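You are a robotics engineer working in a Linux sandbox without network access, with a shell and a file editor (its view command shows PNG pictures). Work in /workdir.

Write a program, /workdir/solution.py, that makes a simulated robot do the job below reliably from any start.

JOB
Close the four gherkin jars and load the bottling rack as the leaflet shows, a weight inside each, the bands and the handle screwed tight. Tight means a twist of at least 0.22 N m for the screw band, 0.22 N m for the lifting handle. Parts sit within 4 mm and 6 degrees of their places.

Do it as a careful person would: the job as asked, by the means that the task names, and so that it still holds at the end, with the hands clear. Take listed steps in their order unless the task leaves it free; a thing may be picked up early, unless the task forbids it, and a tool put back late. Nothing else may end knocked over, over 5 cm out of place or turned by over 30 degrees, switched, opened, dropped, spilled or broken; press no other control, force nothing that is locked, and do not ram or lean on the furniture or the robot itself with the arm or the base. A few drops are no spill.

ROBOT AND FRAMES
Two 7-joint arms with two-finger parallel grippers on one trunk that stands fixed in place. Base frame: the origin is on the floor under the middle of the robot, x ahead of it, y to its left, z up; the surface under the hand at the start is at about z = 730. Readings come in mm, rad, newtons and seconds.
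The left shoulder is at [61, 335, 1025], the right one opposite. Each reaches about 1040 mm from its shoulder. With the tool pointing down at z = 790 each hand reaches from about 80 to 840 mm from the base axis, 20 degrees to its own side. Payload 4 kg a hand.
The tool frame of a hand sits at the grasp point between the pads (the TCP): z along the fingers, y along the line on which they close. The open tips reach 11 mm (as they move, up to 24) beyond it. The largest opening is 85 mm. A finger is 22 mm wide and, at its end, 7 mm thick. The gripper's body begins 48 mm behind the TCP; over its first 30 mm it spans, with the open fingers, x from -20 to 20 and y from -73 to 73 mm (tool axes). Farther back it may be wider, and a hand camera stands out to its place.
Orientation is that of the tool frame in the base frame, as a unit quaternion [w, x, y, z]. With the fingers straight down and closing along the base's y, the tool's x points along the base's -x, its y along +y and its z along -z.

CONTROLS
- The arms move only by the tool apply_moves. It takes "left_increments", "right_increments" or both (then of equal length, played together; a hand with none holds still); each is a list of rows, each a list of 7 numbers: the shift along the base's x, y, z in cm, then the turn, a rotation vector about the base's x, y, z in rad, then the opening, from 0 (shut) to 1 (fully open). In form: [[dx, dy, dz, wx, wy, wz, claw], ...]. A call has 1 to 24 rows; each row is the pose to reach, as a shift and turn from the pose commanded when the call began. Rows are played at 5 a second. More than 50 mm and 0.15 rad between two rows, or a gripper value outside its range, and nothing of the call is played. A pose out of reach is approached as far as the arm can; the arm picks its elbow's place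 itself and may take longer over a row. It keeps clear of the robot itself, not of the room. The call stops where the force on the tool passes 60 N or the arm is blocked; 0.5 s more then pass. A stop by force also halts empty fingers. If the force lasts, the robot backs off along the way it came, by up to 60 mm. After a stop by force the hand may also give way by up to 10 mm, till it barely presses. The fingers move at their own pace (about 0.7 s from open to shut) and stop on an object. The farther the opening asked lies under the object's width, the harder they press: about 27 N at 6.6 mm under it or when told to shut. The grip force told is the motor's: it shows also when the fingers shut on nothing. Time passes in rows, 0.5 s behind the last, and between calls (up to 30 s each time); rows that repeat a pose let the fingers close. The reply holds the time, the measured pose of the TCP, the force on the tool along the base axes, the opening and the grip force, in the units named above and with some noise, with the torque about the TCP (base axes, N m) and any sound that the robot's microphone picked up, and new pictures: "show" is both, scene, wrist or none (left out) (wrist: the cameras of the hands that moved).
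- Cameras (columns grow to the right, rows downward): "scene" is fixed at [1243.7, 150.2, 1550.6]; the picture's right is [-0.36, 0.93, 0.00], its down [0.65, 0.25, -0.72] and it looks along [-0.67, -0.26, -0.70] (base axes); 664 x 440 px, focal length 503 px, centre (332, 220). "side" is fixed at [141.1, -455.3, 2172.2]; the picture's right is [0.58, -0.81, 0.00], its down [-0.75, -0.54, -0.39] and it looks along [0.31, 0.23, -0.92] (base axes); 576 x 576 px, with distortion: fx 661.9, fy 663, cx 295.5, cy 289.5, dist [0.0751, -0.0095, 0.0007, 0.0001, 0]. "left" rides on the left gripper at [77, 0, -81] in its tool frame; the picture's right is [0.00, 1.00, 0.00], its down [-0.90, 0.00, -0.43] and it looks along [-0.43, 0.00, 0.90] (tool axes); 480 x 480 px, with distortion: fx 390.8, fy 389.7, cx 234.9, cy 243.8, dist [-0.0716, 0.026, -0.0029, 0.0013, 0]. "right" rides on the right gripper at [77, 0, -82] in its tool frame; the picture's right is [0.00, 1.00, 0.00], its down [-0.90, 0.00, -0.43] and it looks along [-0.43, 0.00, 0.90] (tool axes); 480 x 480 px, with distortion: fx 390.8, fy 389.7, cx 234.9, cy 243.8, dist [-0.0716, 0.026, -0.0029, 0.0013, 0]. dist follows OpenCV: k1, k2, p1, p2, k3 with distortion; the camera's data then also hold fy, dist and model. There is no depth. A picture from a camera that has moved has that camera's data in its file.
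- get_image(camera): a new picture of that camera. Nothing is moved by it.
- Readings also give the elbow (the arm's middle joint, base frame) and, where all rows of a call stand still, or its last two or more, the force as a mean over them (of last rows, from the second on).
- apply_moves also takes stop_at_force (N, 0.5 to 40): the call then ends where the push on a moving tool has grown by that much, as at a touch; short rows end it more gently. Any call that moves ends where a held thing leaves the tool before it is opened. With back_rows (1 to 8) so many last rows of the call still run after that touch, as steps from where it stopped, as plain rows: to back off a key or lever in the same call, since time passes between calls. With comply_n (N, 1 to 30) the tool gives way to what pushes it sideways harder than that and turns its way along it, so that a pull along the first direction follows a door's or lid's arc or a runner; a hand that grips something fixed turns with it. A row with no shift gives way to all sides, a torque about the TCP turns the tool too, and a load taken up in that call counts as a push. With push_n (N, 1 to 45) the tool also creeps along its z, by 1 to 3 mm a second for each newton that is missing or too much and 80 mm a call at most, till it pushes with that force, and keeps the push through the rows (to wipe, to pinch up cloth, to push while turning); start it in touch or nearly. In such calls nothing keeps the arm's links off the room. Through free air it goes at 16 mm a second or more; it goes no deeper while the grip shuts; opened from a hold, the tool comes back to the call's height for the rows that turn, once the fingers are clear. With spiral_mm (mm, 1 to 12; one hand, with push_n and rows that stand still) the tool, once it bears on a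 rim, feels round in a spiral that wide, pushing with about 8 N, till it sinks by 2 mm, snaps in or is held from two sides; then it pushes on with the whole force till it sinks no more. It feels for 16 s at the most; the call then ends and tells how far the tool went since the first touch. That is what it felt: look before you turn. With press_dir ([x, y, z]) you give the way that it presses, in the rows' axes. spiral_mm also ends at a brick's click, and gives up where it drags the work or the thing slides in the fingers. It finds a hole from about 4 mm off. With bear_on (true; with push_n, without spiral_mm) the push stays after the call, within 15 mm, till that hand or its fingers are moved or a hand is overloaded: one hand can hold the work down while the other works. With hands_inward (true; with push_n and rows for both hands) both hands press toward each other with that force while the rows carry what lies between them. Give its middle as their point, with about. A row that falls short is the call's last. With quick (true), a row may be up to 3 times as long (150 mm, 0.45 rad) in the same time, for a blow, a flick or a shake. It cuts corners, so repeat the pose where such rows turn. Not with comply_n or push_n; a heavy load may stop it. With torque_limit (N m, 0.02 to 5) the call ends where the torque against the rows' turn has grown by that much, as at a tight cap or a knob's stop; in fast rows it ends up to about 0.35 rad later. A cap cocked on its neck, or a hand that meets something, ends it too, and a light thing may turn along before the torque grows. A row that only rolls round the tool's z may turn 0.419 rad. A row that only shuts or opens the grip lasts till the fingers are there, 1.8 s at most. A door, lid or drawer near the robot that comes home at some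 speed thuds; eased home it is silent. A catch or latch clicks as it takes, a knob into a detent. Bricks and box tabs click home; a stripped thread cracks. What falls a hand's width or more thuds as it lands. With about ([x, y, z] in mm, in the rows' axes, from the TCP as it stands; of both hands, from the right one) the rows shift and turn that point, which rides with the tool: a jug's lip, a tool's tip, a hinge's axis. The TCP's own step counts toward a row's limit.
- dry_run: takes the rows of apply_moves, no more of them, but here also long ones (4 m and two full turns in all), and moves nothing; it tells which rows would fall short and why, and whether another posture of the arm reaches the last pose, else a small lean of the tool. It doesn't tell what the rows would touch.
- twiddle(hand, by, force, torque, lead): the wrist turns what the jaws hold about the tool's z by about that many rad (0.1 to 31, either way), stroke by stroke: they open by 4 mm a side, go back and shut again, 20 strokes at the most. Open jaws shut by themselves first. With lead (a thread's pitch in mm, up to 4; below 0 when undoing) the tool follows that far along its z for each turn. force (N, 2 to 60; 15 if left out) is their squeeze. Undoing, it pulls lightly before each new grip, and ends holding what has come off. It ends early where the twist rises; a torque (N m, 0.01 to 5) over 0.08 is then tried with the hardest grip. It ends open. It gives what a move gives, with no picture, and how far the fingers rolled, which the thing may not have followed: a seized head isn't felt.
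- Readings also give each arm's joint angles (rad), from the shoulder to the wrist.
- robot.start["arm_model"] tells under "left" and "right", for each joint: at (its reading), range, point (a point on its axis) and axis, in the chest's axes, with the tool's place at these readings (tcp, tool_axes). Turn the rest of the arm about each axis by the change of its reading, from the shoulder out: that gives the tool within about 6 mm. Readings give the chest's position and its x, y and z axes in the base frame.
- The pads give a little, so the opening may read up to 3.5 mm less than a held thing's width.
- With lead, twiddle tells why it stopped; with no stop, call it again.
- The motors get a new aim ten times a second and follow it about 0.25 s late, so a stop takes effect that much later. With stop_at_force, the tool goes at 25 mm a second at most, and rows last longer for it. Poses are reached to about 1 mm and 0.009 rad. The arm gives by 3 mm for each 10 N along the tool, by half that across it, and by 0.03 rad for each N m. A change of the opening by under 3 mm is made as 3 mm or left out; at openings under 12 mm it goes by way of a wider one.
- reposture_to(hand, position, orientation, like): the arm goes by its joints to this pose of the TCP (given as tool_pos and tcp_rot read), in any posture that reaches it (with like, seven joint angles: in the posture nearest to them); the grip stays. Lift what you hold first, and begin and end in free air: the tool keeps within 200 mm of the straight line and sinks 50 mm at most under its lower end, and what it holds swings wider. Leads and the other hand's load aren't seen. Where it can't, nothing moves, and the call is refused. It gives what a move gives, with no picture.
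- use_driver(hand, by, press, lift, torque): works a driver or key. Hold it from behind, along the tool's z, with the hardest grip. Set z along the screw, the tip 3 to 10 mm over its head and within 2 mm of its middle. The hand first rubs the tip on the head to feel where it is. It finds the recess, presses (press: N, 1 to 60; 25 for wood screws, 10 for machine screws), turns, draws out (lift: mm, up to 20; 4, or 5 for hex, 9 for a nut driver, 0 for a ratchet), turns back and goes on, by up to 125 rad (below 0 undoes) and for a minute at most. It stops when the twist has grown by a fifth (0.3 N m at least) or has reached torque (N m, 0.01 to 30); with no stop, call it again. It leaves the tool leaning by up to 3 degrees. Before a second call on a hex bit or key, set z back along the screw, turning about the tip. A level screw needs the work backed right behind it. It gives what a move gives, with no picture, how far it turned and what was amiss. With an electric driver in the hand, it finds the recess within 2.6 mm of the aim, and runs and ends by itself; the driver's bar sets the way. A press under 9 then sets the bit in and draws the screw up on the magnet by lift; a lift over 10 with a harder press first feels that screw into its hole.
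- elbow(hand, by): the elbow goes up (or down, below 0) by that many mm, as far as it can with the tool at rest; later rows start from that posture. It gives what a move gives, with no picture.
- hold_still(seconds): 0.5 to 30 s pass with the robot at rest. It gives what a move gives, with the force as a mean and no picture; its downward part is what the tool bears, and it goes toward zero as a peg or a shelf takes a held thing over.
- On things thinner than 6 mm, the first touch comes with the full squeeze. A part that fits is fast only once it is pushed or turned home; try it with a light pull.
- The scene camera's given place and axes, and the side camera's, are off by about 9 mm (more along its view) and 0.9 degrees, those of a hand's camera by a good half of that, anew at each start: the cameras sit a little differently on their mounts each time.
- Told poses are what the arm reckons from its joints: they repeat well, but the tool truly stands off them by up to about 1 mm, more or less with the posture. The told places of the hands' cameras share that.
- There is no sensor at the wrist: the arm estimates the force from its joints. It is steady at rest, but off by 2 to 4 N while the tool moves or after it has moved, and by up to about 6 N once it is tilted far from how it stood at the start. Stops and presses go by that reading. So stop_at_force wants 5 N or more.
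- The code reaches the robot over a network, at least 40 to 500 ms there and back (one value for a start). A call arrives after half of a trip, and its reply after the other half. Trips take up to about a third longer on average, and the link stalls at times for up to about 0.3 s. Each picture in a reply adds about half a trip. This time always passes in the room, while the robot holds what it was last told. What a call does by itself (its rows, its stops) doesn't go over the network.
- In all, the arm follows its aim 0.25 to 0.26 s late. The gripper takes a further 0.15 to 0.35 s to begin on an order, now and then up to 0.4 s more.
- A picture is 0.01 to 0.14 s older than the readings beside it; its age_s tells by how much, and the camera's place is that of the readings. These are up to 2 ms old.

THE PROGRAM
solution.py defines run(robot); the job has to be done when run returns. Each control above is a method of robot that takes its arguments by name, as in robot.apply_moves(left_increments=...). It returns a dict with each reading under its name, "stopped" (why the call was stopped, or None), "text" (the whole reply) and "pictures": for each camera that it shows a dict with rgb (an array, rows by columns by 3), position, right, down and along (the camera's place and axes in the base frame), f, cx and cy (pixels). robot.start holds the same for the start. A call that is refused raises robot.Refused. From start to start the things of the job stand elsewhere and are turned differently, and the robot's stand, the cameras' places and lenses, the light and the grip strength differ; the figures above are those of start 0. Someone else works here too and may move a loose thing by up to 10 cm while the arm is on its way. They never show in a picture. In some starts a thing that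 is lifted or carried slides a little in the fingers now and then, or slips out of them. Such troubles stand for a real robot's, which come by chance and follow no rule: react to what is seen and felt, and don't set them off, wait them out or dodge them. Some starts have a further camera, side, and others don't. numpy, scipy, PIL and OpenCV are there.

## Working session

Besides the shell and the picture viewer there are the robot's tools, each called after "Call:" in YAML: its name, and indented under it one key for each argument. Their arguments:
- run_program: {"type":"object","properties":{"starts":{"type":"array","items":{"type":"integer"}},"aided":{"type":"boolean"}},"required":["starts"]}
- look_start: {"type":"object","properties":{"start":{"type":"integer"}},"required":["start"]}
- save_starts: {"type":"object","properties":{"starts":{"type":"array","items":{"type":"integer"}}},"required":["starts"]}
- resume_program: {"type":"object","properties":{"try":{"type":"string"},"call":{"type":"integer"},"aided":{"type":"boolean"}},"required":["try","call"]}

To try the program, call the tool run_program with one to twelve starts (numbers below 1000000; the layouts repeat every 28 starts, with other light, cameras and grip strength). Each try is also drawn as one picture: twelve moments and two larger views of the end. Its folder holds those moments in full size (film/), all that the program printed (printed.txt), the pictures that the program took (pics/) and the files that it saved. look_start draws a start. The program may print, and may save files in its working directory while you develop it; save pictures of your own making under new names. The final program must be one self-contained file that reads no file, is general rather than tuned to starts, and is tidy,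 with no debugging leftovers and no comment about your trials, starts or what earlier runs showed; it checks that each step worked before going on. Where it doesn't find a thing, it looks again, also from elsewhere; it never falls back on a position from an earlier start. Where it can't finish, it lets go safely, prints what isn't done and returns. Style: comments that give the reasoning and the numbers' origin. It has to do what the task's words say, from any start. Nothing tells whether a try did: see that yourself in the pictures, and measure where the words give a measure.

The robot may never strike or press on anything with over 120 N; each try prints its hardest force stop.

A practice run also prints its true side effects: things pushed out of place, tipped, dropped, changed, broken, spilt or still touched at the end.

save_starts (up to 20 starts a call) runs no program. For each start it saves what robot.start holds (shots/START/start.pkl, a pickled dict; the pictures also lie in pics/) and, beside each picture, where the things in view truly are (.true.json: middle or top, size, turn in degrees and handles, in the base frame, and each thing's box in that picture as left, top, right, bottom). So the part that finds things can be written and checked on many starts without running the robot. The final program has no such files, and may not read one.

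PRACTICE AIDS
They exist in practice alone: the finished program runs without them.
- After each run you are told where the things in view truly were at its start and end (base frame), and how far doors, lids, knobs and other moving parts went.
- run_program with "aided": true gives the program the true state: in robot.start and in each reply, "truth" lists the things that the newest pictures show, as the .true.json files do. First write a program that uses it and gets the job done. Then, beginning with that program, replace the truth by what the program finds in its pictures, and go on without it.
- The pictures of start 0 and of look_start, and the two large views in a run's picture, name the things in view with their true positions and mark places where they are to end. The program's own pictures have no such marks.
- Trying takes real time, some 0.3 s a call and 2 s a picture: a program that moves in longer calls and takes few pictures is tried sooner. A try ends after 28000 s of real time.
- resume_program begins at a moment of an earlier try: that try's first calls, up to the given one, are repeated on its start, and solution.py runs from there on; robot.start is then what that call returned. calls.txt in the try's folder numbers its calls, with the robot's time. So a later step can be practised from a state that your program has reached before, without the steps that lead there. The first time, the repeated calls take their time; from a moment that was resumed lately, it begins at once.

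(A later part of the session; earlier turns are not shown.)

```bash
cd /workdir && cat src/d_calibrate.py src/d_fit.py src/d_map.py src/e_arm.py
```

```text
# ---------------------------------------------------------------- the hand cameras' true mounts
# The told ones are off by about 5 mm and half a degree, but a jar has only 1.5 mm of play in its pocket.

def table_pattern(view, corner, size):
    """The table's fine pattern as seen from straight above, a pixel a mm, and where it is seen."""
    pixels = view.project_map(np.mgrid[:size, :size][::-1].transpose(1, 2, 0) + corner, TABLE)
    seen = sample(cv2.erode(view.colours["table"].astype(np.uint8), np.ones((9, 9)), borderValue=0), pixels)
    shade = cv2.GaussianBlur(np.log(view.rgb[..., :2].sum(2, dtype=np.float32) + 5), (0, 0), 0.8)
    shade = sample(shade, pixels) * seen
    fine, broad = (cv2.GaussianBlur(shade, (0, 0), s) / (cv2.GaussianBlur(seen, (0, 0), s) + 1e-4) for s in (1, 6))
    return (fine - broad) * seen, seen


def match_patches(first, second, reach, half=22):
    """Places in the first pattern, and the places within reach where the second shows the same."""
    shared = cv2.blur(first[1] * second[1], (2 * half + 1, 2 * half + 1)) > 0.9
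    wide, found = half + reach, []
    for row, col in itertools.product(range(wide, len(shared) - wide, 30), repeat=2):
        if not shared[row, col]:
            continue
        scores = cv2.matchTemplate(second[0][row - wide:row + wide + 1, col - wide:col + wide + 1],
                                   first[0][row - half:row + half + 1, col - half:col + half + 1], cv2.TM_CCOEFF_NORMED)
        _, best, _, (u, v) = cv2.minMaxLoc(scores)
        if best > 0.7 and 0 < min(u, v) and max(u, v) < 2 * reach:
            # The top of a parabola through the neighbours gives the fraction of a pixel.
            du, dv = ((b - a) / (2 * (2 * best - a - b) + 1e-9)
                      for a, _, b in (scores[v, u - 1:u + 2], scores[v - 1:v + 2, u]))
            found.append([col, row, col + u - reach + du, row + v - reach + dv])
    return np.array(found).reshape(-1, 4)


def calibrate(views):
    """The mount with which all of a hand camera's pictures put the table's pattern in the same place.

    Also returns how far the pictures still disagree, in mm.
    """
    size, mount = 720, np.zeros(6)
    corner = np.mean([view.hit(view.centre, TABLE)[0, :2] for view in views], 0) - size / 2

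    def on_table(places):
        return np.c_[places + corner, np.full(len(places), TABLE)]

    def misses(trial):
        for view in views:
            view.remount(trial)
        # The last term holds the mount faintly to the told one.
        return np.concatenate([(a.hit(p, TABLE) - b.hit(q, TABLE))[:, :2].ravel() for a, b, p, q in pairs]
                              + [0.02 * trial])

    for reach in (28, 4):
        pairs = []
        for view in views:
            view.remount(mount)
        patterns = [table_pattern(view, corner, size) for view in views]
        for (a, first), (b, second) in itertools.combinations(zip(views, patterns), 2):
            found = match_patches(first, second, reach)
            if len(found):
                pairs.append((a, b, a.project(on_table(found[:, :2])), b.project(on_table(found[:, 2:]))))
        if len(pairs) < 4:
            return mount, np.inf
        mount = optimize.least_squares(misses, mount, loss="soft_l1", f_scale=0.4).x
    return mount, float(np.median(np.abs(misses(mount))))


# ---------------------------------------------------------------- fitting shapes to pictures

def visible_edges(shape, view, blockers):
    """The shape's edge points that the picture shows, and the directions across the edges there."""
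    points, ways = [], []
    for prism, pose in shape:
        own_points, own_ways = prism.edges(pose.inverse()(view.eye))
        points.append(pose(own_points))
        ways.append(own_ways @ pose.R.T)
    points, ways = np.vstack(points), np.vstack(ways)
    shown = sample(view.open, view.project(points)[None])[0] == 1
    shown[shown] = ~hidden(points[shown], view.eye, [*shape, *blockers])
    points, ways = points[shown], ways[shown]
    along = view.project(points + ways) - view.project(points)
    return points, along[:, ::-1] * (1, -1) / (np.linalg.norm(along, axis=1, keepdims=True) + 1e-9)


def motion(frame, change):
    """A shift along the frame's axes (mm) with a turn about them (degrees)."""
    return frame @ Pose(change[:3], Rotation.from_rotvec(np.radians(change[3:])).as_matrix()) @ frame.inverse()


def best_change(shape, views, frame, trials, blockers, grain):
    """The one of the trial motions that brings most of the shape's edges onto edges in the pictures.

    Each edge point gets a profile of edge strength across it, in steps of half a
    pixel; a small motion only shifts the point along its profile. The profiles are
    widened to the trials' spacing, `grain`. Also returns the mean edge strength.
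    """
    totals, count = np.zeros(len(trials)), 0
    for view in views:
        points, across = visible_edges(shape, view, blockers)
        if len(points) == 0:
            continue
        pixels = view.project(points)
        rates = np.stack([((view.project(motion(frame, way)(points)) - pixels) * across).sum(1)
                          for way in np.eye(6)])
        shifts = np.rint(np.float32(2 * trials) @ np.float32(rates)).astype(np.int16)
        span = int(np.abs(shifts).max()) + 1
        steps = np.arange(-span, span + 1)[:, None] / 2
        profiles = view.edge_strength(pixels[:, None] + across[:, None] * steps, across)
        profiles = ndimage.maximum_filter1d(profiles, 1 + 2 * int(np.abs(grain @ np.abs(rates)).mean() / 2))
        middles = np.arange(len(points)) * profiles.shape[1] + span
        totals += np.concatenate([profiles.take(middles + part).sum(1) for part in np.array_split(shifts, 16)])
        count += len(points)
    # A few edge points alone prove nothing, so the mean is taken over 20 at least.
    return trials[np.argmax(totals)], totals.max() / max(count, 20)


def fit(shape, views, frame, reach, blockers=()):
    """The motion that lays the shape on the pictures' edges, and how well it then fits (0 to 1).

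    `reach` limits the search: three shifts and three turns in the frame's axes.
    """
    reach, total = np.array(reach, float), Pose()
    side = {1: 21, 2: 21, 3: 13}.get(np.count_nonzero(reach), 7)
    while True:
        trials = np.array(list(itertools.product(*(np.linspace(-r, r, side) if r else [0] for r in reach))))
        grain = reach * 2 / (side - 1)
        change, strength = best_change(placed(shape, total), views, total @ frame, trials, blockers, grain)
        total = motion(total @ frame, change) @ total
        if grain.max() < 0.2:
            return total, strength
        reach = np.minimum(1.5 * grain, reach / 2)


def settle(thing, views, shift, swing, blockers=()):
    """Fits a thing that stands level, within that many mm and degrees. Returns how well it fits."""
    change, strength = fit(thing.shape, views, Pose(thing.pose.p),
                           (shift, shift, 0, 0, 0, swing if thing.kind.period else 0), blockers)
    thing.pose = change @ thing.pose
    return strength


def search(kind, foot, views, shift, blockers):
    """The best fitting thing of that kind near the foot, however it is turned, and how well it fits."""
    # A fit can turn the outermost edge by about 14 mm, so the trials begin twice that far apart.
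    swing = 14 / kind.radius
    trials = [Thing(kind, Pose(foot, turn(2, yaw))) for yaw in np.arange(0, kind.period + 1e-6, 2 * swing)]
    strengths = [settle(thing, views, shift, np.degrees(swing), blockers) for thing in trials]
    best = trials[np.argmax(strengths)]
    # A jar's round corners tell its turn so faintly that it shows only once the place is known.
    return best, settle(best, views, 2, 45, blockers) if kind is JAR else max(strengths)


# ---------------------------------------------------------------- finding things

CELL = 2.0
CORNER = np.array([200.0, -820.0])      # the map covers all that either arm can reach, and a margin
CELLS = np.dstack(np.mgrid[:460, :820]) * CELL + CORNER


def ring_mean(image, inner, outer):
    """The mean over a ring around each cell."""
    steps = np.arange(-int(outer / CELL), int(outer / CELL) + 1) * CELL
    radii = np.hypot(*np.meshgrid(steps, steps))
    kernel = ((inner <= radii) & (radii <= outer)).astype(np.float32)
    return cv2.filter2D(image, -1, kernel / kernel.sum(), borderType=cv2.BORDER_CONSTANT)


def covered(thing, margin):
    """The cells under a thing or within the margin of it."""
    return np.any([np.hypot(CELLS[..., 0] - x, CELLS[..., 1] - y) < radius + margin
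                   for x, y, radius, _ in thing.bulk], 0)


class Survey:
    """Several pictures laid onto one map of the table."""

    def __init__(self, views):
        self.views = views
        self.bare, self.seen = self.lay("table", 0, np.maximum)

    def lay(self, colour, height, combine):
        """Where the pictures show the colour at that height, and where they show anything."""
        layers = np.zeros((2, *CELLS.shape[:2]), np.float32)
        for view in self.views:
            pixels = view.project_map(CELLS, TABLE + height)
            layers = combine(layers, [sample(view.colours[colour], pixels), sample(view.open, pixels)])
        return layers

    def likeness(self, kind):
        """High where the pictures agree on the kind's colour, with the table all around it."""
        inner, outer, height = kind.patch
        coloured, seen = self.lay(kind.colour, height, np.add)
        inside = ring_mean(coloured, inner, outer) / (ring_mean(seen, inner, outer) + 0.1)
        around = kind.radius + 2, kind.radius + 8
        return inside * ring_mean(self.bare, *around) / np.maximum(ring_mean(self.seen, *around), 0.85)

    def examine(self, kind, xy, others):
        """Fits a thing of that kind near xy in the nearest pictures."""
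        middle = np.r_[xy, TABLE + kind.patch[2]]
        views = [view for view in self.views if sample(view.open, view.project([[middle]]))[0, 0] == 1]
        views = sorted(views, key=lambda view: np.linalg.norm(view.eye - middle))[:3]
        blockers = shape_of(other for other in others if apart(other.pose.p, xy) < 200)
        return search(kind, np.r_[xy, TABLE], views, 14, blockers)

    def candidates(self, kind, count, others):
        """The likeliest places of the kind apart from the others, each with its score."""
        likeness = self.likeness(kind)
        for other in others:
            likeness[covered(other, 8)] = 0
        for _ in range(count):
            cell = np.unravel_index(np.argmax(likeness), likeness.shape)
            if likeness[cell] < 0.3:
                return
            thing, strength = self.examine(kind, CELLS[cell], others)
            # Colour counts less than edges, since it depends more on the light.
            yield strength * np.sqrt(likeness[cell]), thing
            likeness[np.linalg.norm(CELLS - CELLS[cell], axis=2) < 1.6 * kind.radius] = 0

    def find(self, kinds, count, others, least=0.4):
        """Up to that many things, the surest first. A later kind is sought only while some are missing.

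        A part in plain view scores 0.45 or more, and its likes up to about 0.35; `least` lies between.
        """
        found = []
        for kind in kinds:
            missing = count - len(found)
            if missing:
                scored = sorted(self.candidates(kind, missing + 4, others + found), key=lambda entry: -entry[0])
                note("find", kind.name, bool(kind.standing), [round(float(score), 2) for score, _ in scored])
                found += [thing for score, thing in scored[:missing] if score > least]
        return found

    def ground(self, things):
        """Each cell's distance from where the table's free top ends, and the walls as thin cylinders.

        Whatever is neither table nor a part counts as a wall (the leaflet's easel is one),
        except for the floor between the robot and the table.
        """
        labels, _ = ndimage.label(ndimage.binary_opening(self.bare > 0.5, iterations=2))
        top = labels == 1 + np.argmax(np.bincount(labels.ravel())[1:])
        # The near edge is straight, so a wide median rids it of notches and of bluish patches on the floor.
        beside = top.any(0)
        edge = np.zeros(len(beside))
        edge[beside] = ndimage.median_filter(top.argmax(0)[beside], 301)
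        inward = (np.arange(len(top))[:, None] - edge) * CELL
        for thing in things:
            top |= covered(thing, 2)
        free = ~ndimage.binary_opening(~top, iterations=9, border_value=1) & (inward > 0) & beside
        faces = CELLS[~free & ((inward > 30) | ~beside) & ndimage.binary_dilation(free)]
        faces = np.unique(np.round(faces / 8) * 8, axis=0)
        return ndimage.distance_transform_edt(free) * CELL, np.c_[faces, np.tile([0, np.inf], (len(faces), 1))]


# ---------------------------------------------------------------- arms

DOWN = np.diag([-1.0, 1.0, -1.0])
UPPER_ARM, FOREARM, WRIST = 421.0, 314.0, 309.5     # from arm_model; WRIST ends at the grasp point
STRETCH = 720.0     # shoulder to wrist, a little short of the straight arm
STEEP = 1.3         # the upper arm's slope; near upright, the shoulder's joints spin against each other
BEND = 1.85         # of the wrist, which has 2.04 rad
ROLL = 2.1          # used to either side of the middle; the joint has 3.05 rad


class Hitch(Exception):
    """A step didn't go as planned. It can be tried again after a new look at the table."""


def tool_pose(aim):
    """The pose of an aim: x, y, z, the turn about the vertical, and the fingers' lean toward the camera."""
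    (sin_turn, sin_lean), (cos_turn, cos_lean) = np.sin(aim[3:]), np.cos(aim[3:])
    return Pose(aim[:3], np.array([[cos_turn * cos_lean, -sin_turn, cos_turn * sin_lean],
                                   [sin_turn * cos_lean, cos_turn, sin_turn * sin_lean],
                                   [-sin_lean, 0, cos_lean]]) @ DOWN)


def turn_between(start, end):
    return Rotation.from_matrix(end.R @ start.R.T).as_rotvec()


def raised(aim, by):
    return aim + np.array([0, 0, by, 0, 0])


def line(start, end, step=45.0, swing=0.14):
    """Aims from start (left out) to end, within the limits of a row."""
    change = np.subtract(end, start)
    count = max(np.linalg.norm(change[:3]) / step, np.linalg.norm(change[3:]) / swing, 1)
    return np.linspace(start, end, int(np.ceil(count - 1e-6)) + 1)[1:]


def through(corners):
    """Aims from the first corner (left out) through all the others."""
    return np.vstack([line(a, b) for a, b in zip(corners, corners[1:])])


class Arm:
    def __init__(self, robot, side):
        self.robot, self.side = robot, side
        self.sign = 1 if side == "left" else -1
        self.shoulder = np.array([61.0, 335.0 * self.sign, 1025.0])
        self.mount, self.cast = np.zeros(6), None
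        self.load = self.grip = self.held = None    # the thing in the fingers, and its pose in the tool's frame
        self.read(robot.start)
        self.claw = min(self.width, 85.0)
        # The last joint tells on which side of its range the tool's turn lies.
        self.aim = np.zeros(5)
        self.aim[3] = self.mid_roll(self.tool.p) - self.sign * self.joints[6]
        self.adopt_reading()

    def read(self, reply):
        w, x, y, z = reply[self.side + "_tcp_rot"]
        self.tool = Pose(reply[self.side + "_tool_pos"], Rotation.from_quat([x, y, z, w]).as_matrix())
        self.width = float(reply[self.side + "_grip_width"])
        self.twist = float(reply[self.side + "_torque"][2])
        self.joints = reply[self.side + "_joint angles"]
        self.picture = reply.get("pictures", {}).get(self.side)

    def adopt_reading(self):
        """Takes the measured pose as the commanded one, so that later rows count from where the tool is."""
        yaw = self.aim[3] + wrap(self.tool.yaw - self.aim[3])
        fingers = self.tool.R[:, 2]
        self.aim = np.r_[self.tool.p, yaw, np.arctan2(-fingers[:2] @ unit(yaw), -fingers[2])]
        self.command = self.tool

    def mid_roll(self, xy):
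        """The turn at which the wrist is in the middle of its range: the camera on the far side."""
        return bearing(np.subtract(xy[:2], self.shoulder[:2])) + self.sign * np.pi

    def nearest_roll(self, xy, yaw, period=2 * np.pi):
        """Of the turns that equal yaw up to the period, the one nearest to the middle of the range."""
        return self.mid_roll(xy) + wrap(yaw - self.mid_roll(xy), period)

    def slopes(self, wrist):
        """Of upper arm and forearm with the elbow up, by the law of cosines; the wrist counts from the shoulder."""
        span = np.linalg.norm(wrist)
        return [np.arcsin(wrist[2] / span) + sign * np.arccos((own ** 2 + span ** 2 - other ** 2) / (2 * own * span))
                for sign, own, other in ((1, UPPER_ARM, FOREARM), (-1, FOREARM, UPPER_ARM))]

    def reaches(self, aim, slack=0.0, overbend=True):
        """With `overbend`, the wrist may go through its straight position."""
        tool = tool_pose(aim)
        wrist, fingers = tool([0, 0, -WRIST]) - self.shoulder, tool.R[:, 2]
        if (not 320 - 3 * slack < np.linalg.norm(wrist) < STRETCH + slack
                or abs(aim[3] - self.mid_roll(aim)) > ROLL + slack / 20):
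            return False
        upper, fore = self.slopes(wrist)
        along, under = (np.r_[np.cos(slope) * unit(bearing(wrist)), np.sin(slope)] for slope in (fore, fore - QUARTER))
        return upper < STEEP + slack / 200 and fingers @ along > np.cos(BEND) and (overbend or fingers @ under > 0.1)

    @property
    def flipped(self):
        """Whether the shoulder or the wrist is wound over by half a turn, which leaves a joint close to its stop."""
        return self.joints[1] < 0 or abs(self.joints[4]) > 1.8 or self.joints[5] < -0.7

    def unflip(self, aim):
        """Goes to an aim in front of the shoulder in the plain posture: elbow up, and no twist in the arm."""
        x, y, z, w = Rotation.from_matrix(tool_pose(aim).R).as_quat().tolist()
        self.read(self.robot.reposture_to(hand=self.side, position=aim[:3].tolist(), orientation=[w, x, y, z],
                                          like=[0, 0.35, 0, 1.5, 0, 1.3, 0]))
        self.aim = aim
        self.adopt_reading()

    def raise_elbow(self):
        """The elbow drifts sideways over many moves; left so, it would run the shoulder into its stop."""
        if abs(self.joints[2]) > 0.5:
            self.read(self.robot.elbow(hand=self.side, by=200))
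            note("elbow", self.side, self.joints[2], (self.tool.p - self.aim[:3]).round(1))

    def send(self, poses, **options):
        rows = [[*((pose.p - self.command.p) / 10).tolist(), *turn_between(self.command, pose).tolist(),
                 float(self.claw / 85)] for pose in poses]
        reply = self.robot.apply_moves(**{self.side + "_increments": rows}, **options)
        self.read(reply)
        self.command = poses[-1]
        return reply

    def play(self, path, rest=0, show=False, **limits):
        """Goes through the aims and rests some rows at the last. Returns whether it was stopped."""
        # After a move that fell short, the tool may lean sideways, which no aim describes.
        askew = turn_between(self.command, tool_pose(self.aim))
        if np.linalg.norm(askew) > 0.04:
            self.send([Pose(self.command.p, Rotation.from_rotvec(part).as_matrix() @ self.command.R)
                       for part in np.linspace(0 * askew, askew, 12)])
        path = list(path) + [path[-1]] * rest
        while path:
            aims, path = path[:24], path[24:]
            reply = self.send([tool_pose(aim) for aim in aims], **limits, show="wrist" if show and not path else "none")
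            trace(self, reply, aims, limits)
            if reply["stopped"]:
                self.resume(reply, aims)
                return True
            self.aim = np.array(aims[-1], float)
            if "out of reach" in reply["text"]:
                self.adopt_reading()
        return False

    def resume(self, reply, path):
        """After a stop, the command lies on the path as far along as the tool got, or is the measured pose."""
        dense = np.vstack([np.linspace(a, b, 30) for a, b in zip([self.aim] + path, path)])
        off = np.linalg.norm(dense[:, :3] - self.tool.p, axis=1) + 30 * np.abs(wrap(dense[:, 3] - self.tool.yaw))
        self.aim = dense[np.argmin(off)]
        self.command = tool_pose(self.aim)
        if "row's line" not in reply["text"]:
            self.adopt_reading()

    def go(self, aim, step=45.0, swing=0.14, **options):
        return self.play(line(self.aim, aim, step, swing), **options)

    def set_claw(self, opening):
        self.claw = opening
        self.play([self.aim], rest=1)

    def view(self):
        """The picture that came with the last reply, or else a new one."""
        picture = self.picture or self.robot.get_image(camera=self.side)["pictures"][self.side]
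        keep(self, picture)
        return View(picture, self.tool, self.width, self.mount)
```

```bash
cd /workdir && cat src/f_plan.py src/g_scene.py
```

```text
# ---------------------------------------------------------------- keeping clear
# Obstacles are upright cylinders on the table, in rows of x, y, radius and top.

def box_points(spans, gap=14.0):
    return np.array(list(itertools.product(*(np.linspace(a, b, int((b - a) // gap) + 2) for a, b in spans))))


def cylinder_points(x, y, radius, heights):
    angles = np.linspace(0, 2 * np.pi, int(radius / 2) + 6, endpoint=False)
    return np.array([[x + radius * np.cos(a), y + radius * np.sin(a), z] for a in angles for z in heights])


# The palm, the camera, the box opposite it, the module behind both, the gripper's body and the wrist.
HAND = np.vstack([box_points(spans) for spans in (((-20, 20), (-44, 44), (-47, -46)),
                                                  ((65, 101), (-14, 14), (-113, -80)),
                                                  ((-54, -28), (-22, 22), (-120, -80)),
                                                  ((40, 84), (-45, 45), (-160, -138)))]
                 + [cylinder_points(0, 0, 38, range(-150, -50, 23)), cylinder_points(0, 0, 50, range(-350, -150, 38))])


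def hand_points(opening, width=None):
    """Points on the hand, in the tool's frame, with the fingers open and also shut to a width."""
    finger = np.vstack([box_points(box) for gap in {opening, width or opening} for box in finger_boxes(gap)])
    return np.vstack([HAND, finger, finger * (1, -1, 1)])


def load_points(kind, held):
    return held(np.vstack([cylinder_points(x, y, radius, (0, top / 2, top)) for x, y, radius, top in kind.bulk]
                          + [np.zeros((1, 3))]))


def gaps(points, obstacles, within):
    """For each point and each obstacle near them: the level gap, and the point's height over its top."""
    spread = obstacles[:, 2:3] + within
    near = obstacles[((points[:, :2].min(0) - spread < obstacles[:, :2])
                      & (obstacles[:, :2] < points[:, :2].max(0) + spread)).all(1)]
    return (np.hypot(points[:, :1] - near[:, 0], points[:, 1:2] - near[:, 1]) - near[:, 2],
            points[:, 2:] - near[:, 3])


def around(foot, obstacles):
    """The obstacles without those that a part at this foot sits on or in."""
    return obstacles[np.linalg.norm(obstacles[:, :2] - foot[:2], axis=1) > 5]


def clearance(aim, points, obstacles, ample=14.0):
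    """How far the points stay from the obstacles at this aim, and so on the way straight down to it."""
    return np.maximum(*gaps(tool_pose(aim)(points), obstacles, ample)).min(initial=ample)


def passing_height(aim, points, obstacles, floor, margin=18.0):
    """The tool's least height at which the points stay over the floor and the margin off the obstacles."""
    points = tool_pose(aim)(points)
    level, over = gaps(points, obstacles, margin)
    return aim[2] + max(floor - points[:, 2].min(), margin - over[level < margin].min(initial=np.inf))


def cheapest_track(cells, costs, start, end):
    """The way over a grid of cells with the least sum of cost times length, rounded off at its corners."""
    numbers = np.arange(costs.size).reshape(costs.shape)
    pairs = ((numbers[1:], numbers[:-1]), (numbers[:, 1:], numbers[:, :-1]),
             (numbers[1:, 1:], numbers[:-1, :-1]), (numbers[1:, :-1], numbers[:-1, 1:]))
    here, there = (np.concatenate([side.ravel() for side in sides]) for sides in zip(*pairs))
    cells, costs = cells.reshape(-1, 2), costs.ravel()
    weights = (costs[here] + costs[there]) * np.linalg.norm(cells[here] - cells[there], axis=1)
    first, last = (np.argmin(np.linalg.norm(cells - aim[:2], axis=1)) for aim in (start, end))
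    _, onward = dijkstra(sparse.csr_matrix((weights, (here, there)), shape=(len(costs),) * 2),
                         directed=False, indices=last, return_predecessors=True)
    track = [first]
    while track[-1] != last:
        track.append(onward[track[-1]])
    return np.vstack([start[:2], ndimage.gaussian_filter1d(cells[track], 1.2, axis=0, mode="nearest")[1:-1], end[:2]])


def course(start, end, track, turning, leaning):
    """Aims along the track, of no height yet. The hand turns and leans between the given shares of the way."""
    along = np.r_[0, np.cumsum(np.linalg.norm(np.diff(track, axis=0), axis=1) + 1e-6)]
    shares = np.linspace(0, 1, int(along[-1] // 30 + np.abs(end - start)[3:].max() // 0.5) + 2)
    corners = np.c_[np.transpose([np.interp(shares * along[-1], along, values) for values in track.T]), 0 * shares,
                    np.interp(shares, turning, (start[3], end[3])), np.interp(shares, leaning, (start[4], end[4]))]
    return through([corners[0], *corners])


def lay_path(arm, start, end, path, points, obstacles, floor):
    """Lifts a course over the obstacles, no higher than need be; None if that can't be done."""
    walls = np.isinf(obstacles[:, 3])
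    least = min(4, *(clearance(aim, points, obstacles[walls]) for aim in (start, end)))
    if any(clearance(aim, points, obstacles[walls]) < least - 0.1 for aim in path):
        return None
    # The arm lags and cuts corners, so each height holds for a row before and after as well.
    heights = ndimage.maximum_filter1d([passing_height(aim, points, obstacles[~walls], floor) for aim in path], 3)
    heights[[0, -1]] = np.maximum(heights[[0, -1]], (start[2], end[2]))
    order = np.arange(len(path))
    path[:, 2] = (heights - 32 * np.abs(order - order[:, None])).max(1)
    return through([start, *path, end]) if all(arm.reaches(aim, slack=14) for aim in path[2:]) else None


# ---------------------------------------------------------------- taking and setting down

@dataclass(eq=False)
class Grasp:
    arm: Arm
    thing: Thing
    grip: Grip
    yaw: float
    lean: float
    merit: float = 0.0

    @property
    def aim(self):
        """Puts the pads' lowest corner the grip's depth under the pinched line, and that line amid the pads."""
        sin, cos = np.sin(self.lean), np.cos(self.lean)
        inset = min(11, self.grip.depth / (2 * sin + 1e-9))
        pinch = [inset - 11, 0, tip_reach(self.grip.width) - (self.grip.depth - inset * sin) / cos]
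        aim = np.array([0, 0, 0, self.yaw, self.lean])
        aim[:3] = self.thing.pose([self.grip.ahead, 0, self.grip.height]) - tool_pose(aim)(pinch)
        return aim

    @property
    def look(self):
        """Straight above the aim, with the fingertips 45 mm over the thing: there it fills the picture's middle."""
        return raised(self.aim, self.thing.kind.height - self.grip.tips + 45)

    @property
    def held(self):
        return tool_pose(self.aim).inverse() @ self.thing.pose


def aim_to_hold(held, foot, yaw):
    """The aim, with this turn, that holds a thing upright with its foot at that point."""
    up = held.R[:, 2]
    aim = np.array([0, 0, 0, yaw, np.arctan2(up[0], -up[2])])
    aim[:3] = foot - tool_pose(aim)(held.p)
    return aim


# ---------------------------------------------------------------- what is known of the table

# Where the left camera looks from (the right one mirrors it): x, y, z, roll and lean. The high
# pictures cover the table; the low ones, rolled against each other, pin the camera's mount down.
HIGH_VIEWS = [(530, 300, 1050, 0.0, 0.0), (470, 110, 1060, -1.6, 0.3), (730, 110, 1070, 0.3, 0.6),
              (720, 400, 1070, 0.3, 0.6), (610, 430, 1090, 1.3, 0.6), (480, 400, 1070, 1.7, 0.445)]
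LOW_VIEWS = [(510, 310, 905, 1.5, 0.0), (520, 290, 905, 0.0, 0.2), (520, 260, 905, -1.5, 0.2)]
PARKED = (510, 450, 970, 0.0, 0.0)
CLEAR = (500, 280, 1030, 0.0, 0.0)      # with the 200 mm of free air around it that a change of posture needs
LEANS = np.radians([0, 12, 24, 35, 45, 53, 60, 66])


def mirrored(arm, x, y, z, roll, lean):
    return np.array([x, arm.sign * y, z, arm.mid_roll((x, arm.sign * y)) + arm.sign * roll, lean])


class Scene:
    """The rack, the things in it and the loose things, and what the arms can do among them."""

    def __init__(self, arms):
        self.arms = arms
        self.rack, self.loose = None, []
        self.loaded = {}            # by kind and place in the rack
        self.doubted = None         # the seat and place that a part is bound for, until it is seen there
        self.turned = 0.0           # how far that part has been screwed on
        self.room = self.walls = None
        self.dice, self.setbacks = np.random.default_rng(0), 0

    @property
    def assembly(self):
        return [self.rack, *self.loaded.values()]

    def move_assembly(self, change):
        for thing in self.assembly:
            thing.pose = change @ thing.pose

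    def count_in(self, thing, place):
        self.loaded[thing.kind, place], self.doubted, self.turned = thing, None, 0.0

    def open_places(self, seat):
        return [place for place in seat.places if (seat.kind, place) not in self.loaded]

    def open_seats(self):
        return [seat for seat in SEATS if self.open_places(seat)]

    def take_stock(self, views):
        """Finds the rack and the loose things anew. Returns whether none is missing, and no jar seems to lie."""
        survey = Survey(views)
        # A load hides many of the rack's edges, but nothing else on the table is much like it.
        racks = survey.find([RACK], 1, [], least=0.3)
        if not racks:
            raise Hitch("the rack isn't seen")
        self.rack = self.rack or racks[0]
        # The rack looks the same after a quarter turn; its load goes with the least turn.
        yaw = self.rack.pose.yaw + wrap(racks[0].pose.yaw - self.rack.pose.yaw, QUARTER)
        self.move_assembly(Pose.level(racks[0].pose.p, yaw) @ self.rack.pose.inverse())
        self.loose, complete = [], True
        # Plain colours come first: the holes of bands and the shadows of jars are as dark as the handle.
        for seat in sorted(SEATS, key=lambda seat: [BAND, LID, WEIGHT, JAR, RING, HANDLE].index(seat.kind)):
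            count = len(self.open_places(seat))
            found = survey.find(POSTURES.get(seat.kind.name, [seat.kind]), count, [self.rack, *self.loose])
            self.loose += found
            if self.doubted and self.doubted[0] is seat:
                count -= 1
                if len(found) > count:
                    self.doubted, self.turned = None, 0.0
            complete &= sum(thing.kind is not LYING_JAR for thing in found) >= count
        self.room, self.walls = survey.ground([self.rack, *self.loose])
        return complete

    def others(self, thing):
        return [other for other in self.assembly + self.loose if other is not thing]

    def obstacles(self, arm, without=None):
        """All that the arm has to keep off, with the other hand at its parking place."""
        parked = [PARKED[0], -arm.sign * PARKED[1], 105, np.inf]
        return np.vstack([self.walls, parked, *(thing.bulk for thing in self.others(without))])

    def route(self, arm, start, end, points, load, floor):
        """Aims that lead up, across and down to the end; None if there is no way.

        What slips out close over the open table comes to no harm. So a load goes round
        things rather than over them, and keeps away from the table's edge.
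        """
        obstacles = self.obstacles(arm, load)
        cells, room = CELLS[::8, ::8], self.room[::8, ::8]
        rise, level = np.zeros(room.shape), TABLE + 15 if load else floor
        for x, y, radius, top in obstacles[obstacles[:, 2] > 0]:
            gap, over = np.hypot(cells[..., 0] - x, cells[..., 1] - y) - radius, min(top, TABLE + 600) + 18 - level
            # The fingers' links spread 65 mm to each side, 35 mm over the tips.
            rise = np.max([rise, over * (gap < (load.kind.radius if load else 0) + 30), (over - 35) * (gap < 95)], 0)
        span = np.linalg.norm(cells - arm.shoulder[:2], axis=2)
        strain = np.maximum(span - 660, 0) + np.maximum(360 - span, 0)
        costs = 1 + (rise / 30) ** 2 + (strain / 20) ** 2 + (np.maximum(90 + rise / 2 - room, 0) / 20) ** 2
        # Close to a wall or at full stretch, the hand may have to turn early, late or on a detour into the open.
        middle = (start[:2] + end[:2]) / 2
        detour = middle + 120 * unit(bearing((520, 200 * arm.sign) - middle))
        tracks = cheapest_track(cells, costs, start, end), [start[:2], end[:2]], [start[:2], detour, end[:2]]
        shares = (0, 1), (0, 0.4), (0.6, 1), (0.4, 0.6)
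        leanings = shares[:3 if abs(end[4] - start[4]) > 0.1 else 1]
        for track, leaning, turning in itertools.product(tracks, leanings, shares):
            path = course(start, end, np.array(track), turning, leaning)
            path = lay_path(arm, start, end, path, points, obstacles, floor)
            if path is not None:
                return path
        return None

    def grasps(self, thing, grip, lean, turns=None, instead_of=None):
        """The ways in which either hand can take the thing at this lean without touching another."""
        points = hand_points(grip.opening, grip.width)
        for arm in self.arms:
            obstacles = around(thing.pose.p, self.obstacles(arm, instead_of or thing))
            for turn_by in turns or grip.flats or np.radians(np.arange(0, 360, 12)):
                grasp = Grasp(arm, thing, grip, arm.nearest_roll(thing.pose.p, thing.pose.yaw + turn_by), lean)
                if not (arm.reaches(grasp.aim) and arm.reaches(grasp.look)):
                    continue
                room = clearance(grasp.aim, points, obstacles)
                if room > 4:
                    # Room counts most, then little turning and a short way. After a setback
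                    # chance has a say too, so that the same try isn't simply made again.
                    grasp.merit = (room - 2 * abs(grasp.yaw - arm.mid_roll(thing.pose.p))
                                   - apart(thing.pose.p, arm.shoulder) / 100 + self.dice.uniform(0, 3 * self.setbacks))
                    yield grasp

    def can_take(self, moved, thing, arms=None):
        """Whether one of the arms could take the thing from straight above if it stood like `moved`."""
        grasps = self.grasps(moved, moved.kind.grip, 0, instead_of=thing)
        return any(grasp.arm in (arms or self.arms) for grasp in grasps)

    def places_for(self, arm, seat):
        """The seat's open places over which this hand can stand upright, a finger's length above the rim."""
        points = {place: self.rack.pose([*place, seat.entry + 60]) for place in self.open_places(seat)}
        return [place for place, point in points.items() if arm.reaches(np.r_[point, arm.mid_roll(point), 0])]

    def loading_grasps(self, things, seat):
        """The grasps from straight above by a hand that also reaches an open place."""
        return [grasp for thing in things for grasp in self.grasps(thing, thing.kind.grip, 0)
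                if self.places_for(grasp.arm, seat)]

    def free_spot(self, arm, start, thing, kind, held, opening, accept):
        """The aim that sets a held thing down close by, with room around it, where `accept` agrees."""
        cells, room = CELLS[::10, ::10].reshape(-1, 2), self.room[::10, ::10].ravel() + 5
        obstacles = self.obstacles(arm, thing)
        for x, y, radius, _ in obstacles[np.isfinite(obstacles[:, 3])]:
            room = np.minimum(room, np.hypot(cells[:, 0] - x, cells[:, 1] - y) - radius)
        room = room - kind.radius
        cost = np.linalg.norm(cells - start[:2], axis=1) + 8 * np.maximum(45 - room, 0)
        span = np.min([np.linalg.norm(cells - each.shoulder[:2], axis=1) for each in self.arms], 0)
        usable = np.flatnonzero((room > 20) & (span < 670))
        hand = hand_points(opening)
        for cell in cells[usable[np.argsort(cost[usable])]]:
            for turn_by in sorted(np.radians(np.arange(-180, 180, 30)), key=abs):
                aim = aim_to_hold(held, np.r_[cell, TABLE], arm.nearest_roll(cell, start[3] + turn_by))
                if (arm.reaches(aim, slack=-10) and clearance(aim, hand, obstacles) > 10
                        and accept(Thing(kind, tool_pose(aim) @ held))
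                        and self.route(arm, start, raised(aim, 15), np.vstack([hand, load_points(kind, held)]),
                                       thing, TABLE + kind.lift) is not None):
                    return aim
        return None

    def plan_shift(self, things, accept):
        """A grasp on one of the things, leaning no more than need be, and the aim that sets it down."""
        for lean in LEANS:
            grasps = []
            for thing in things:
                grasps += [grasp for grip in thing.kind.grips for grasp in self.grasps(thing, grip, lean)]
            for grasp in sorted(grasps, key=lambda grasp: -grasp.merit)[:2]:
                thing = grasp.thing
                aim = self.free_spot(grasp.arm, grasp.aim, thing, thing.kind, grasp.held, grasp.grip.opening,
                                     lambda moved: accept(moved, thing))
                if aim is not None:
                    return grasp, aim
        return None

    def in_lane(self, thing, goal, margin):
        """Whether the thing is within the margin of the ground that the rack sweeps on its way to the goal."""
        corners = self.rack.pose([[x, y, 0] for x in (-90, 90) for y in (-90, 90)])[:, :2]
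        lane = cv2.convexHull(np.vstack([corners, corners + goal - self.rack.pose.p[:2]]).astype(np.float32))
        return -cv2.pointPolygonTest(lane, tuple(map(float, thing.pose.p[:2])), True) < thing.kind.radius + margin

    def span_to(self, xy):
        return max(apart(xy, arm.shoulder) for arm in self.arms)

    def place_for_rack(self):
        """A place where both hands can work on it from above, with the fewest things in the way."""
        half = 90 * np.abs(unit(self.rack.pose.yaw)).sum()
        cells = CELLS[::5, ::5][self.room[::5, ::5] > half + 12]
        cells = [cell for cell in cells if self.span_to(cell) < 612] or sorted(cells, key=self.span_to)[:1]
        return min(cells, key=lambda cell: apart(cell, self.rack.pose.p)
                   + 120 * sum(self.in_lane(thing, cell, 12) for thing in self.loose))
```

```bash
cd /workdir && sed -n 1,300p src/h_job.py
```

```text
# ---------------------------------------------------------------- the job

TIGHT = 0.22        # N m, as the job asks
TOUCH = 8.0         # N; well over the 2 to 4 N by which the force reading strays
HOVER = 18.0        # a part waits this far over its rim for the last picture
SEEN = 0.36         # the least edge strength of a thing that is there; the bare table gives up to 0.25
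HELD = 0.3          # the same for a part in the fingers, which may be glass seen against bright steel
SEATED = 0.52       # the same for a part in the rack, where the parts around it give up to 0.5
UPEND = np.radians(50)      # the lean for taking a lying part: 50 degrees one way, then 40 the other


class Job:
    def __init__(self, robot):
        self.robot = robot
        self.arms = [Arm(robot, side) for side in ("left", "right")]
        self.scene = Scene(self.arms)
        self.busy = self.arms[0]    # the arm that isn't parked
        self.stale = True           # whether the table needs a new look
        self.rounds = 0             # of looking

    # ------------------------------------------------------------ looking and moving

    def look_round(self, arm):
        """Pictures of the arm's half of the table; each round takes them from other places."""
        self.hand_over_to(arm)
        aside = (self.rounds + 1) % 3 - 1
        vary = np.array([-30 * (self.rounds % 2), 35 * aside, 0, 0.3 * aside, 0])
        views, parked = [], mirrored(arm, *PARKED)
        self.park(arm)
        self.set_posture(arm)
        for pose in HIGH_VIEWS + LOW_VIEWS * (arm.cast is None):
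            if arm.go(mirrored(arm, *(pose + vary)), rest=2, show=True):
                raise Hitch("the arm was stopped while looking")
            views.append(arm.view())
        arm.go(parked)
        cast = table_cast(views) if arm.cast is None else arm.cast
        for view in views:
            view.sort_colours(cast)
        if arm.cast is None:
            mount, miss = calibrate(views)
            note("mount", arm.side, mount.round(2), round(miss, 2))
            if miss > 1:
                raise Hitch("the camera's pictures don't agree")
            arm.mount, arm.cast = mount, cast
            for view in views:
                view.remount(mount)
                view.mask_fingers()
                view.sort_colours(cast)
        return views

    def survey(self):
        """Looks over the whole table, and a second time if something is missing."""
        views = []
        for _ in range(2):
            views += [view for arm in self.arms for view in self.look_round(arm)]
            self.rounds += 1
            if self.scene.take_stock(views):
                break
        dump(self)
        self.stale = False

    def park(self, arm, place=PARKED):
        """Takes the open hand out of the way; with no known route, it rises first."""
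        arm.claw, parked = 85.0, mirrored(arm, *place)
        if np.abs(arm.aim - parked).max() < 0.1:
            return
        path = None
        if self.scene.walls is not None:
            path = self.scene.route(arm, arm.aim, parked, hand_points(85), None, TABLE + 150)
        if path is None:
            high = raised(arm.aim, max(parked[2] - arm.aim[2], 0))
            path = [*line(arm.aim, high), *line(high, parked)]
        if arm.play(path):
            raise Hitch("the hand was stopped on its way aside")

    def set_posture(self, arm):
        if arm.flipped:
            note("flipped", arm.side, arm.joints)
            self.park(arm, CLEAR)
            arm.unflip(mirrored(arm, *CLEAR))
        arm.raise_elbow()

    def hand_over_to(self, arm):
        """One arm works at a time, while the other waits at its side."""
        for other in self.arms:
            if other is not arm:
                self.park(other)
        self.busy = arm

    def travel(self, arm, end, show=False, sag=0.0):
        """An empty hand stays over the height of a jar, wherever one may stand; a load stays low.

        `sag` is how much lower the load may hang than it is known to.
        """
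        points, floor = hand_points(arm.claw or arm.width, arm.width), TABLE + 105
        if arm.load:
            load = load_points(arm.load.kind, arm.held @ Pose([0, 0, -sag]))
            points, floor = np.vstack([points, load]), TABLE + arm.load.kind.lift - sag * (arm.load.kind is JAR)
        else:
            arm.adopt_reading()
        path = self.scene.route(arm, arm.aim, end, points, arm.load, floor)
        if path is None:
            raise Hitch("there is no free way for the hand")
        stopped = arm.play(path, rest=2 * show, show=show)
        self.check_hold(arm)
        if stopped or np.linalg.norm(arm.tool.p - end[:3]) > 8:
            raise Hitch("the hand didn't arrive")

    @staticmethod
    def check_hold(arm):
        """A jar that slides down may still hang by its neck, which is 5 mm narrower."""
        if arm.load is None or arm.width > arm.grip.width - 3.5:
            return
        kind = arm.load.kind
        note("slip", kind.name, arm.width, (arm.tool @ arm.held).p.round())
        if kind is JAR and arm.width > JAR.other_grip.width - 3.5:
            arm.held, arm.grip = arm.held @ Pose([0, 0, arm.grip.tips - JAR.other_grip.tips]), JAR.other_grip
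        else:
            arm.load = None
        raise Hitch(f"the {kind.name} has slipped")

    # ------------------------------------------------------------ taking and setting down

    def take(self, grasp):
        """Looks at the thing from close by, lowers the hand with care, and checks what it grips.

        Returns False, with the hand still empty, if the thing stands or lies otherwise than it seemed from afar.
        """
        arm, thing, grip = grasp.arm, grasp.thing, grasp.grip
        self.hand_over_to(arm)
        self.set_posture(arm)
        arm.claw = grip.opening
        self.travel(arm, grasp.look, show=True)
        arm.adopt_reading()
        before = thing.pose
        neighbours = shape_of(other for other in self.scene.others(thing) if apart(other.pose.p, before.p) < 160)
        view = arm.view()
        strength = settle(thing, [view], 9, np.degrees(8 / thing.kind.radius), neighbours)
        note("look", thing.kind.name, arm.side, round(strength, 2), thing.pose.p[:2].round(1), (thing.pose.p - before.p)[:2].round(1), round(np.degrees(wrap(thing.pose.yaw - before.yaw)), 1), "lean", round(np.degrees(grasp.lean)), "merit", round(grasp.merit, 1))
        rivals = [search(kind, before.p, [view], 22, neighbours) for kind in POSTURES.get(thing.kind.name, [])]
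        rival, better = max(rivals, key=lambda found: found[1], default=(None, 0))
        note("rival", round(better, 2))
        if better > max(strength + 0.02, 0.48) and not self.scene.doubted:
            thing.kind, thing.pose = rival.kind, rival.pose
            return False
        if strength < SEEN:
            raise Hitch(f"the {thing.kind.name} is no longer where it was")
        if grip.flats:
            grasp.yaw += wrap(thing.pose.yaw - before.yaw)
        if arm.play([*line(arm.aim, grasp.look), *line(grasp.look, grasp.aim, 15)], stop_at_force=TOUCH):
            raise Hitch(f"the fingers met something on the way to the {thing.kind.name}")
        arm.set_claw(0)
        if abs(arm.width - grip.width) > 3.5:
            raise Hitch(f"the fingers didn't get hold of the {thing.kind.name}")
        arm.load, arm.grip, arm.held = thing, grip, arm.tool.inverse() @ thing.pose
        return True

    def release(self, arm, opening, rise):
        """Opens, rises straight up and returns a picture of what was let go."""
        arm.load = None
        arm.set_claw(opening)
        arm.adopt_reading()
        arm.go(raised(arm.aim, rise), step=20, rest=2, show=True)
        return arm.view()

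    def set_down(self, arm, aim):
        """Lowers the load, which is just over its spot, until it stands, and checks that it stays."""
        thing = arm.load
        arm.go(raised(aim, -2), step=6, stop_at_force=TOUCH - 1)
        self.check_hold(arm)
        standing = tool_pose(aim) @ arm.held
        thing.pose = Pose.level(standing.p, standing.yaw)
        view = self.release(arm, arm.grip.opening, thing.top - arm.aim[2] + 60)
        strength = settle(thing, [view], 9, np.degrees(8 / thing.kind.radius))
        note("down", thing.kind.name, round(strength, 2), (thing.pose.p - standing.p)[:2].round(1), round(np.degrees(wrap(thing.pose.yaw - standing.yaw)), 1))
        if strength < SEEN:
            raise Hitch(f"the {thing.kind.name} didn't stay where it was set down")

    def shift(self, things, accept):
        """Moves one of the things to a free spot that `accept` agrees to, or else a neighbour that hems them in."""
        scene = self.scene
        plan = scene.plan_shift(things, accept)
        if plan is None:
            def distance(thing):
                return min(apart(thing.pose.p, other.pose.p) - thing.kind.radius for other in things)
            plan = scene.plan_shift([thing for thing in scene.loose if thing not in things and distance(thing) < 110],
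                                    lambda moved, thing: distance(moved) > 130 and scene.can_take(moved, thing))
        if plan is None:
            raise Hitch(f"no way is found to fetch the {things[0].kind.name}")
        grasp, aim = plan
        if self.take(grasp):
            aim = aim_to_hold(grasp.arm.held, tool_pose(aim)(grasp.held.p), aim[3])
            self.travel(grasp.arm, raised(aim, 15))
            self.set_down(grasp.arm, aim)

    def bring_rack_nearer(self, goal):
        """Clears one thing out of the rack's lane or, once that is free, moves the rack by its post."""
        scene = self.scene
        in_way = [thing for thing in scene.loose if scene.in_lane(thing, goal, 12)]
        if in_way:
            return self.shift(in_way,
                              lambda moved, thing: not scene.in_lane(moved, goal, 30) and scene.can_take(moved, thing))
        # The post creeps along the pads as it is pulled, so the grip is renewed every 80 mm.
        for legs in range(int(np.ceil(apart(goal, scene.rack.pose.p) / 80)), 0, -1):
            self.haul_rack(np.r_[(goal - scene.rack.pose.p[:2]) / legs, 0, 0, 0])

    def haul_rack(self, way):
        scene = self.scene
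        grasps = ([grasp for grasp in scene.grasps(scene.rack, RACK.grip, lean)
                   if grasp.arm.reaches(grasp.aim + way) and grasp.arm.reaches(grasp.look + way)] for lean in LEANS)
        grasps = next(filter(None, grasps), None)
        if not grasps:
            raise Hitch("the rack is out of reach")
        grasp = max(grasps, key=lambda grasp: grasp.merit + 3 * (grasp.arm is self.busy))
        self.take(grasp)
        arm, start, end = grasp.arm, grasp.arm.aim, grasp.arm.aim + way
        # The rack weighs 14 N. An outstretched arm lifts only about 10 N of that, and slides it with the rest.
        arm.load = None
        stopped = (arm.go(raised(start, 11), step=6, rest=2) or arm.go(raised(end, 11), step=8, rest=1)
                   or arm.go(end, step=3, rest=1))
        if stopped or arm.width < 10:
            raise Hitch("the rack doesn't follow the hand")
        scene.move_assembly(Pose([*way[:2], 0]))
        self.fit_assembly(self.release(arm, RACK.grip.opening, 110), 14, 10)

    def stand_up(self, thing):
        """Takes a lying part with the fingers leaning toward its foot, and leans them back by a quarter turn."""
        scene, kind = self.scene, thing.kind

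        def grasps(moved):
            # A wrist that is bent backward would wind itself over in the swing.
            return [grasp for grasp in scene.grasps(moved, kind.grip, UPEND, turns=[np.pi], instead_of=thing)
                    if grasp.arm.reaches(grasp.aim, overbend=False)]

        for grasp in sorted(grasps(thing), key=lambda grasp: -grasp.merit):
            aim = scene.free_spot(grasp.arm, grasp.aim, thing, kind.standing, grasp.held @ kind.on_side,
                                  kind.grip.opening, lambda moved: scene.can_take(moved, thing))
            if aim is not None:
                break
        else:
            return self.shift([thing], lambda moved, _: any(grasp.merit > 5 for grasp in grasps(moved)))
        arm = grasp.arm
        if self.take(grasp):
            thing.kind, arm.held = kind.standing, arm.held @ kind.on_side
            self.travel(arm, raised(aim, 15))
            self.set_down(arm, aim)

    # ------------------------------------------------------------ loading the rack

    def fit_assembly(self, view, shift, swing, blockers=()):
        scene = self.scene
        change, strength = fit(shape_of(scene.assembly), [view], Pose(scene.rack.pose.p),
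                               (shift, shift, 0, 0, 0, swing), blockers)
        note("rack", round(strength, 2), (change(scene.rack.pose.p) - scene.rack.pose.p)[:2].round(2), round(np.degrees(change.yaw), 2))
        if strength < SEEN:
            raise Hitch("the rack isn't where it was")
        scene.move_assembly(change)

    def fit_load(self, arm, view):
        """Measures where the thing sits in the fingers, and leaves it out of the picture."""
        kind = arm.load.kind
        shape = placed(kind.shape, arm.tool @ arm.held)
        pinch = Pose((arm.tool @ arm.held)([0, 0, kind.grip.height]), turn(2, arm.tool.yaw))
        swing = 8 * (kind is RING)

        def refit(start, *reach):
            change, strength = fit(placed(shape, start), [view], start @ pinch, reach)
            return change @ start, strength

        def merit(found):
            """A shift along the line of sight hardly shows; but parts slide down the pads, not across them."""
            return found[1] - 0.02 * abs((pinch.inverse() @ found[0] @ pinch).p[0])

        best = refit(Pose(), 4, 2, 0, 0, 0, swing)
        # One picture tells less of height and tilt, so a slide and a swing count only if they fit plainly better.
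        slid = max((refit(Pose([0, 0, -drop]), 3, 2, 5, 0, 0, swing) for drop in np.arange(3, arm.grip.hold, 8)),
                   key=merit)
        note("load", kind.name, round(best[1], 2), (pinch.inverse() @ best[0] @ pinch).p.round(1), round(np.degrees(best[0].yaw), 1), "slid", round(slid[1], 2), (pinch.inverse() @ slid[0] @ pinch).p.round(1), merit(slid) > merit(best) + 0.045)
        if merit(slid) > merit(best) + 0.045:
            best = slid
        swung = refit(best[0], 4, 0, 4, 0, 12, 0)
        change, strength = swung if merit(swung) > merit(best) + 0.06 else best
        note("swung", round(swung[1], 2), (pinch.inverse() @ swung[0] @ pinch).p.round(1), round(np.degrees(swung[0].lean), 1)) if change is swung[0] else None
        if strength < HELD:
            raise Hitch(f"the {kind.name} has shifted in the fingers")
        arm.held = arm.tool.inverse() @ change @ arm.tool @ arm.held
        return placed(shape, change)

    def target(self, place, height):
        jar = self.scene.loaded.get((JAR, place))
        return np.r_[(jar.pose.p if jar else self.scene.rack.pose([*place, 0]))[:2], TABLE + height]

    def square_turn(self, arm, yaw):
        """The turn near this one at which the load is parallel to the rack's sides."""
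        if not arm.load.kind.period:
            return yaw
        load = tool_pose(aim_to_hold(arm.held, np.zeros(3), yaw)) @ arm.held
        return yaw + wrap(self.scene.rack.pose.yaw - load.yaw, QUARTER)
```

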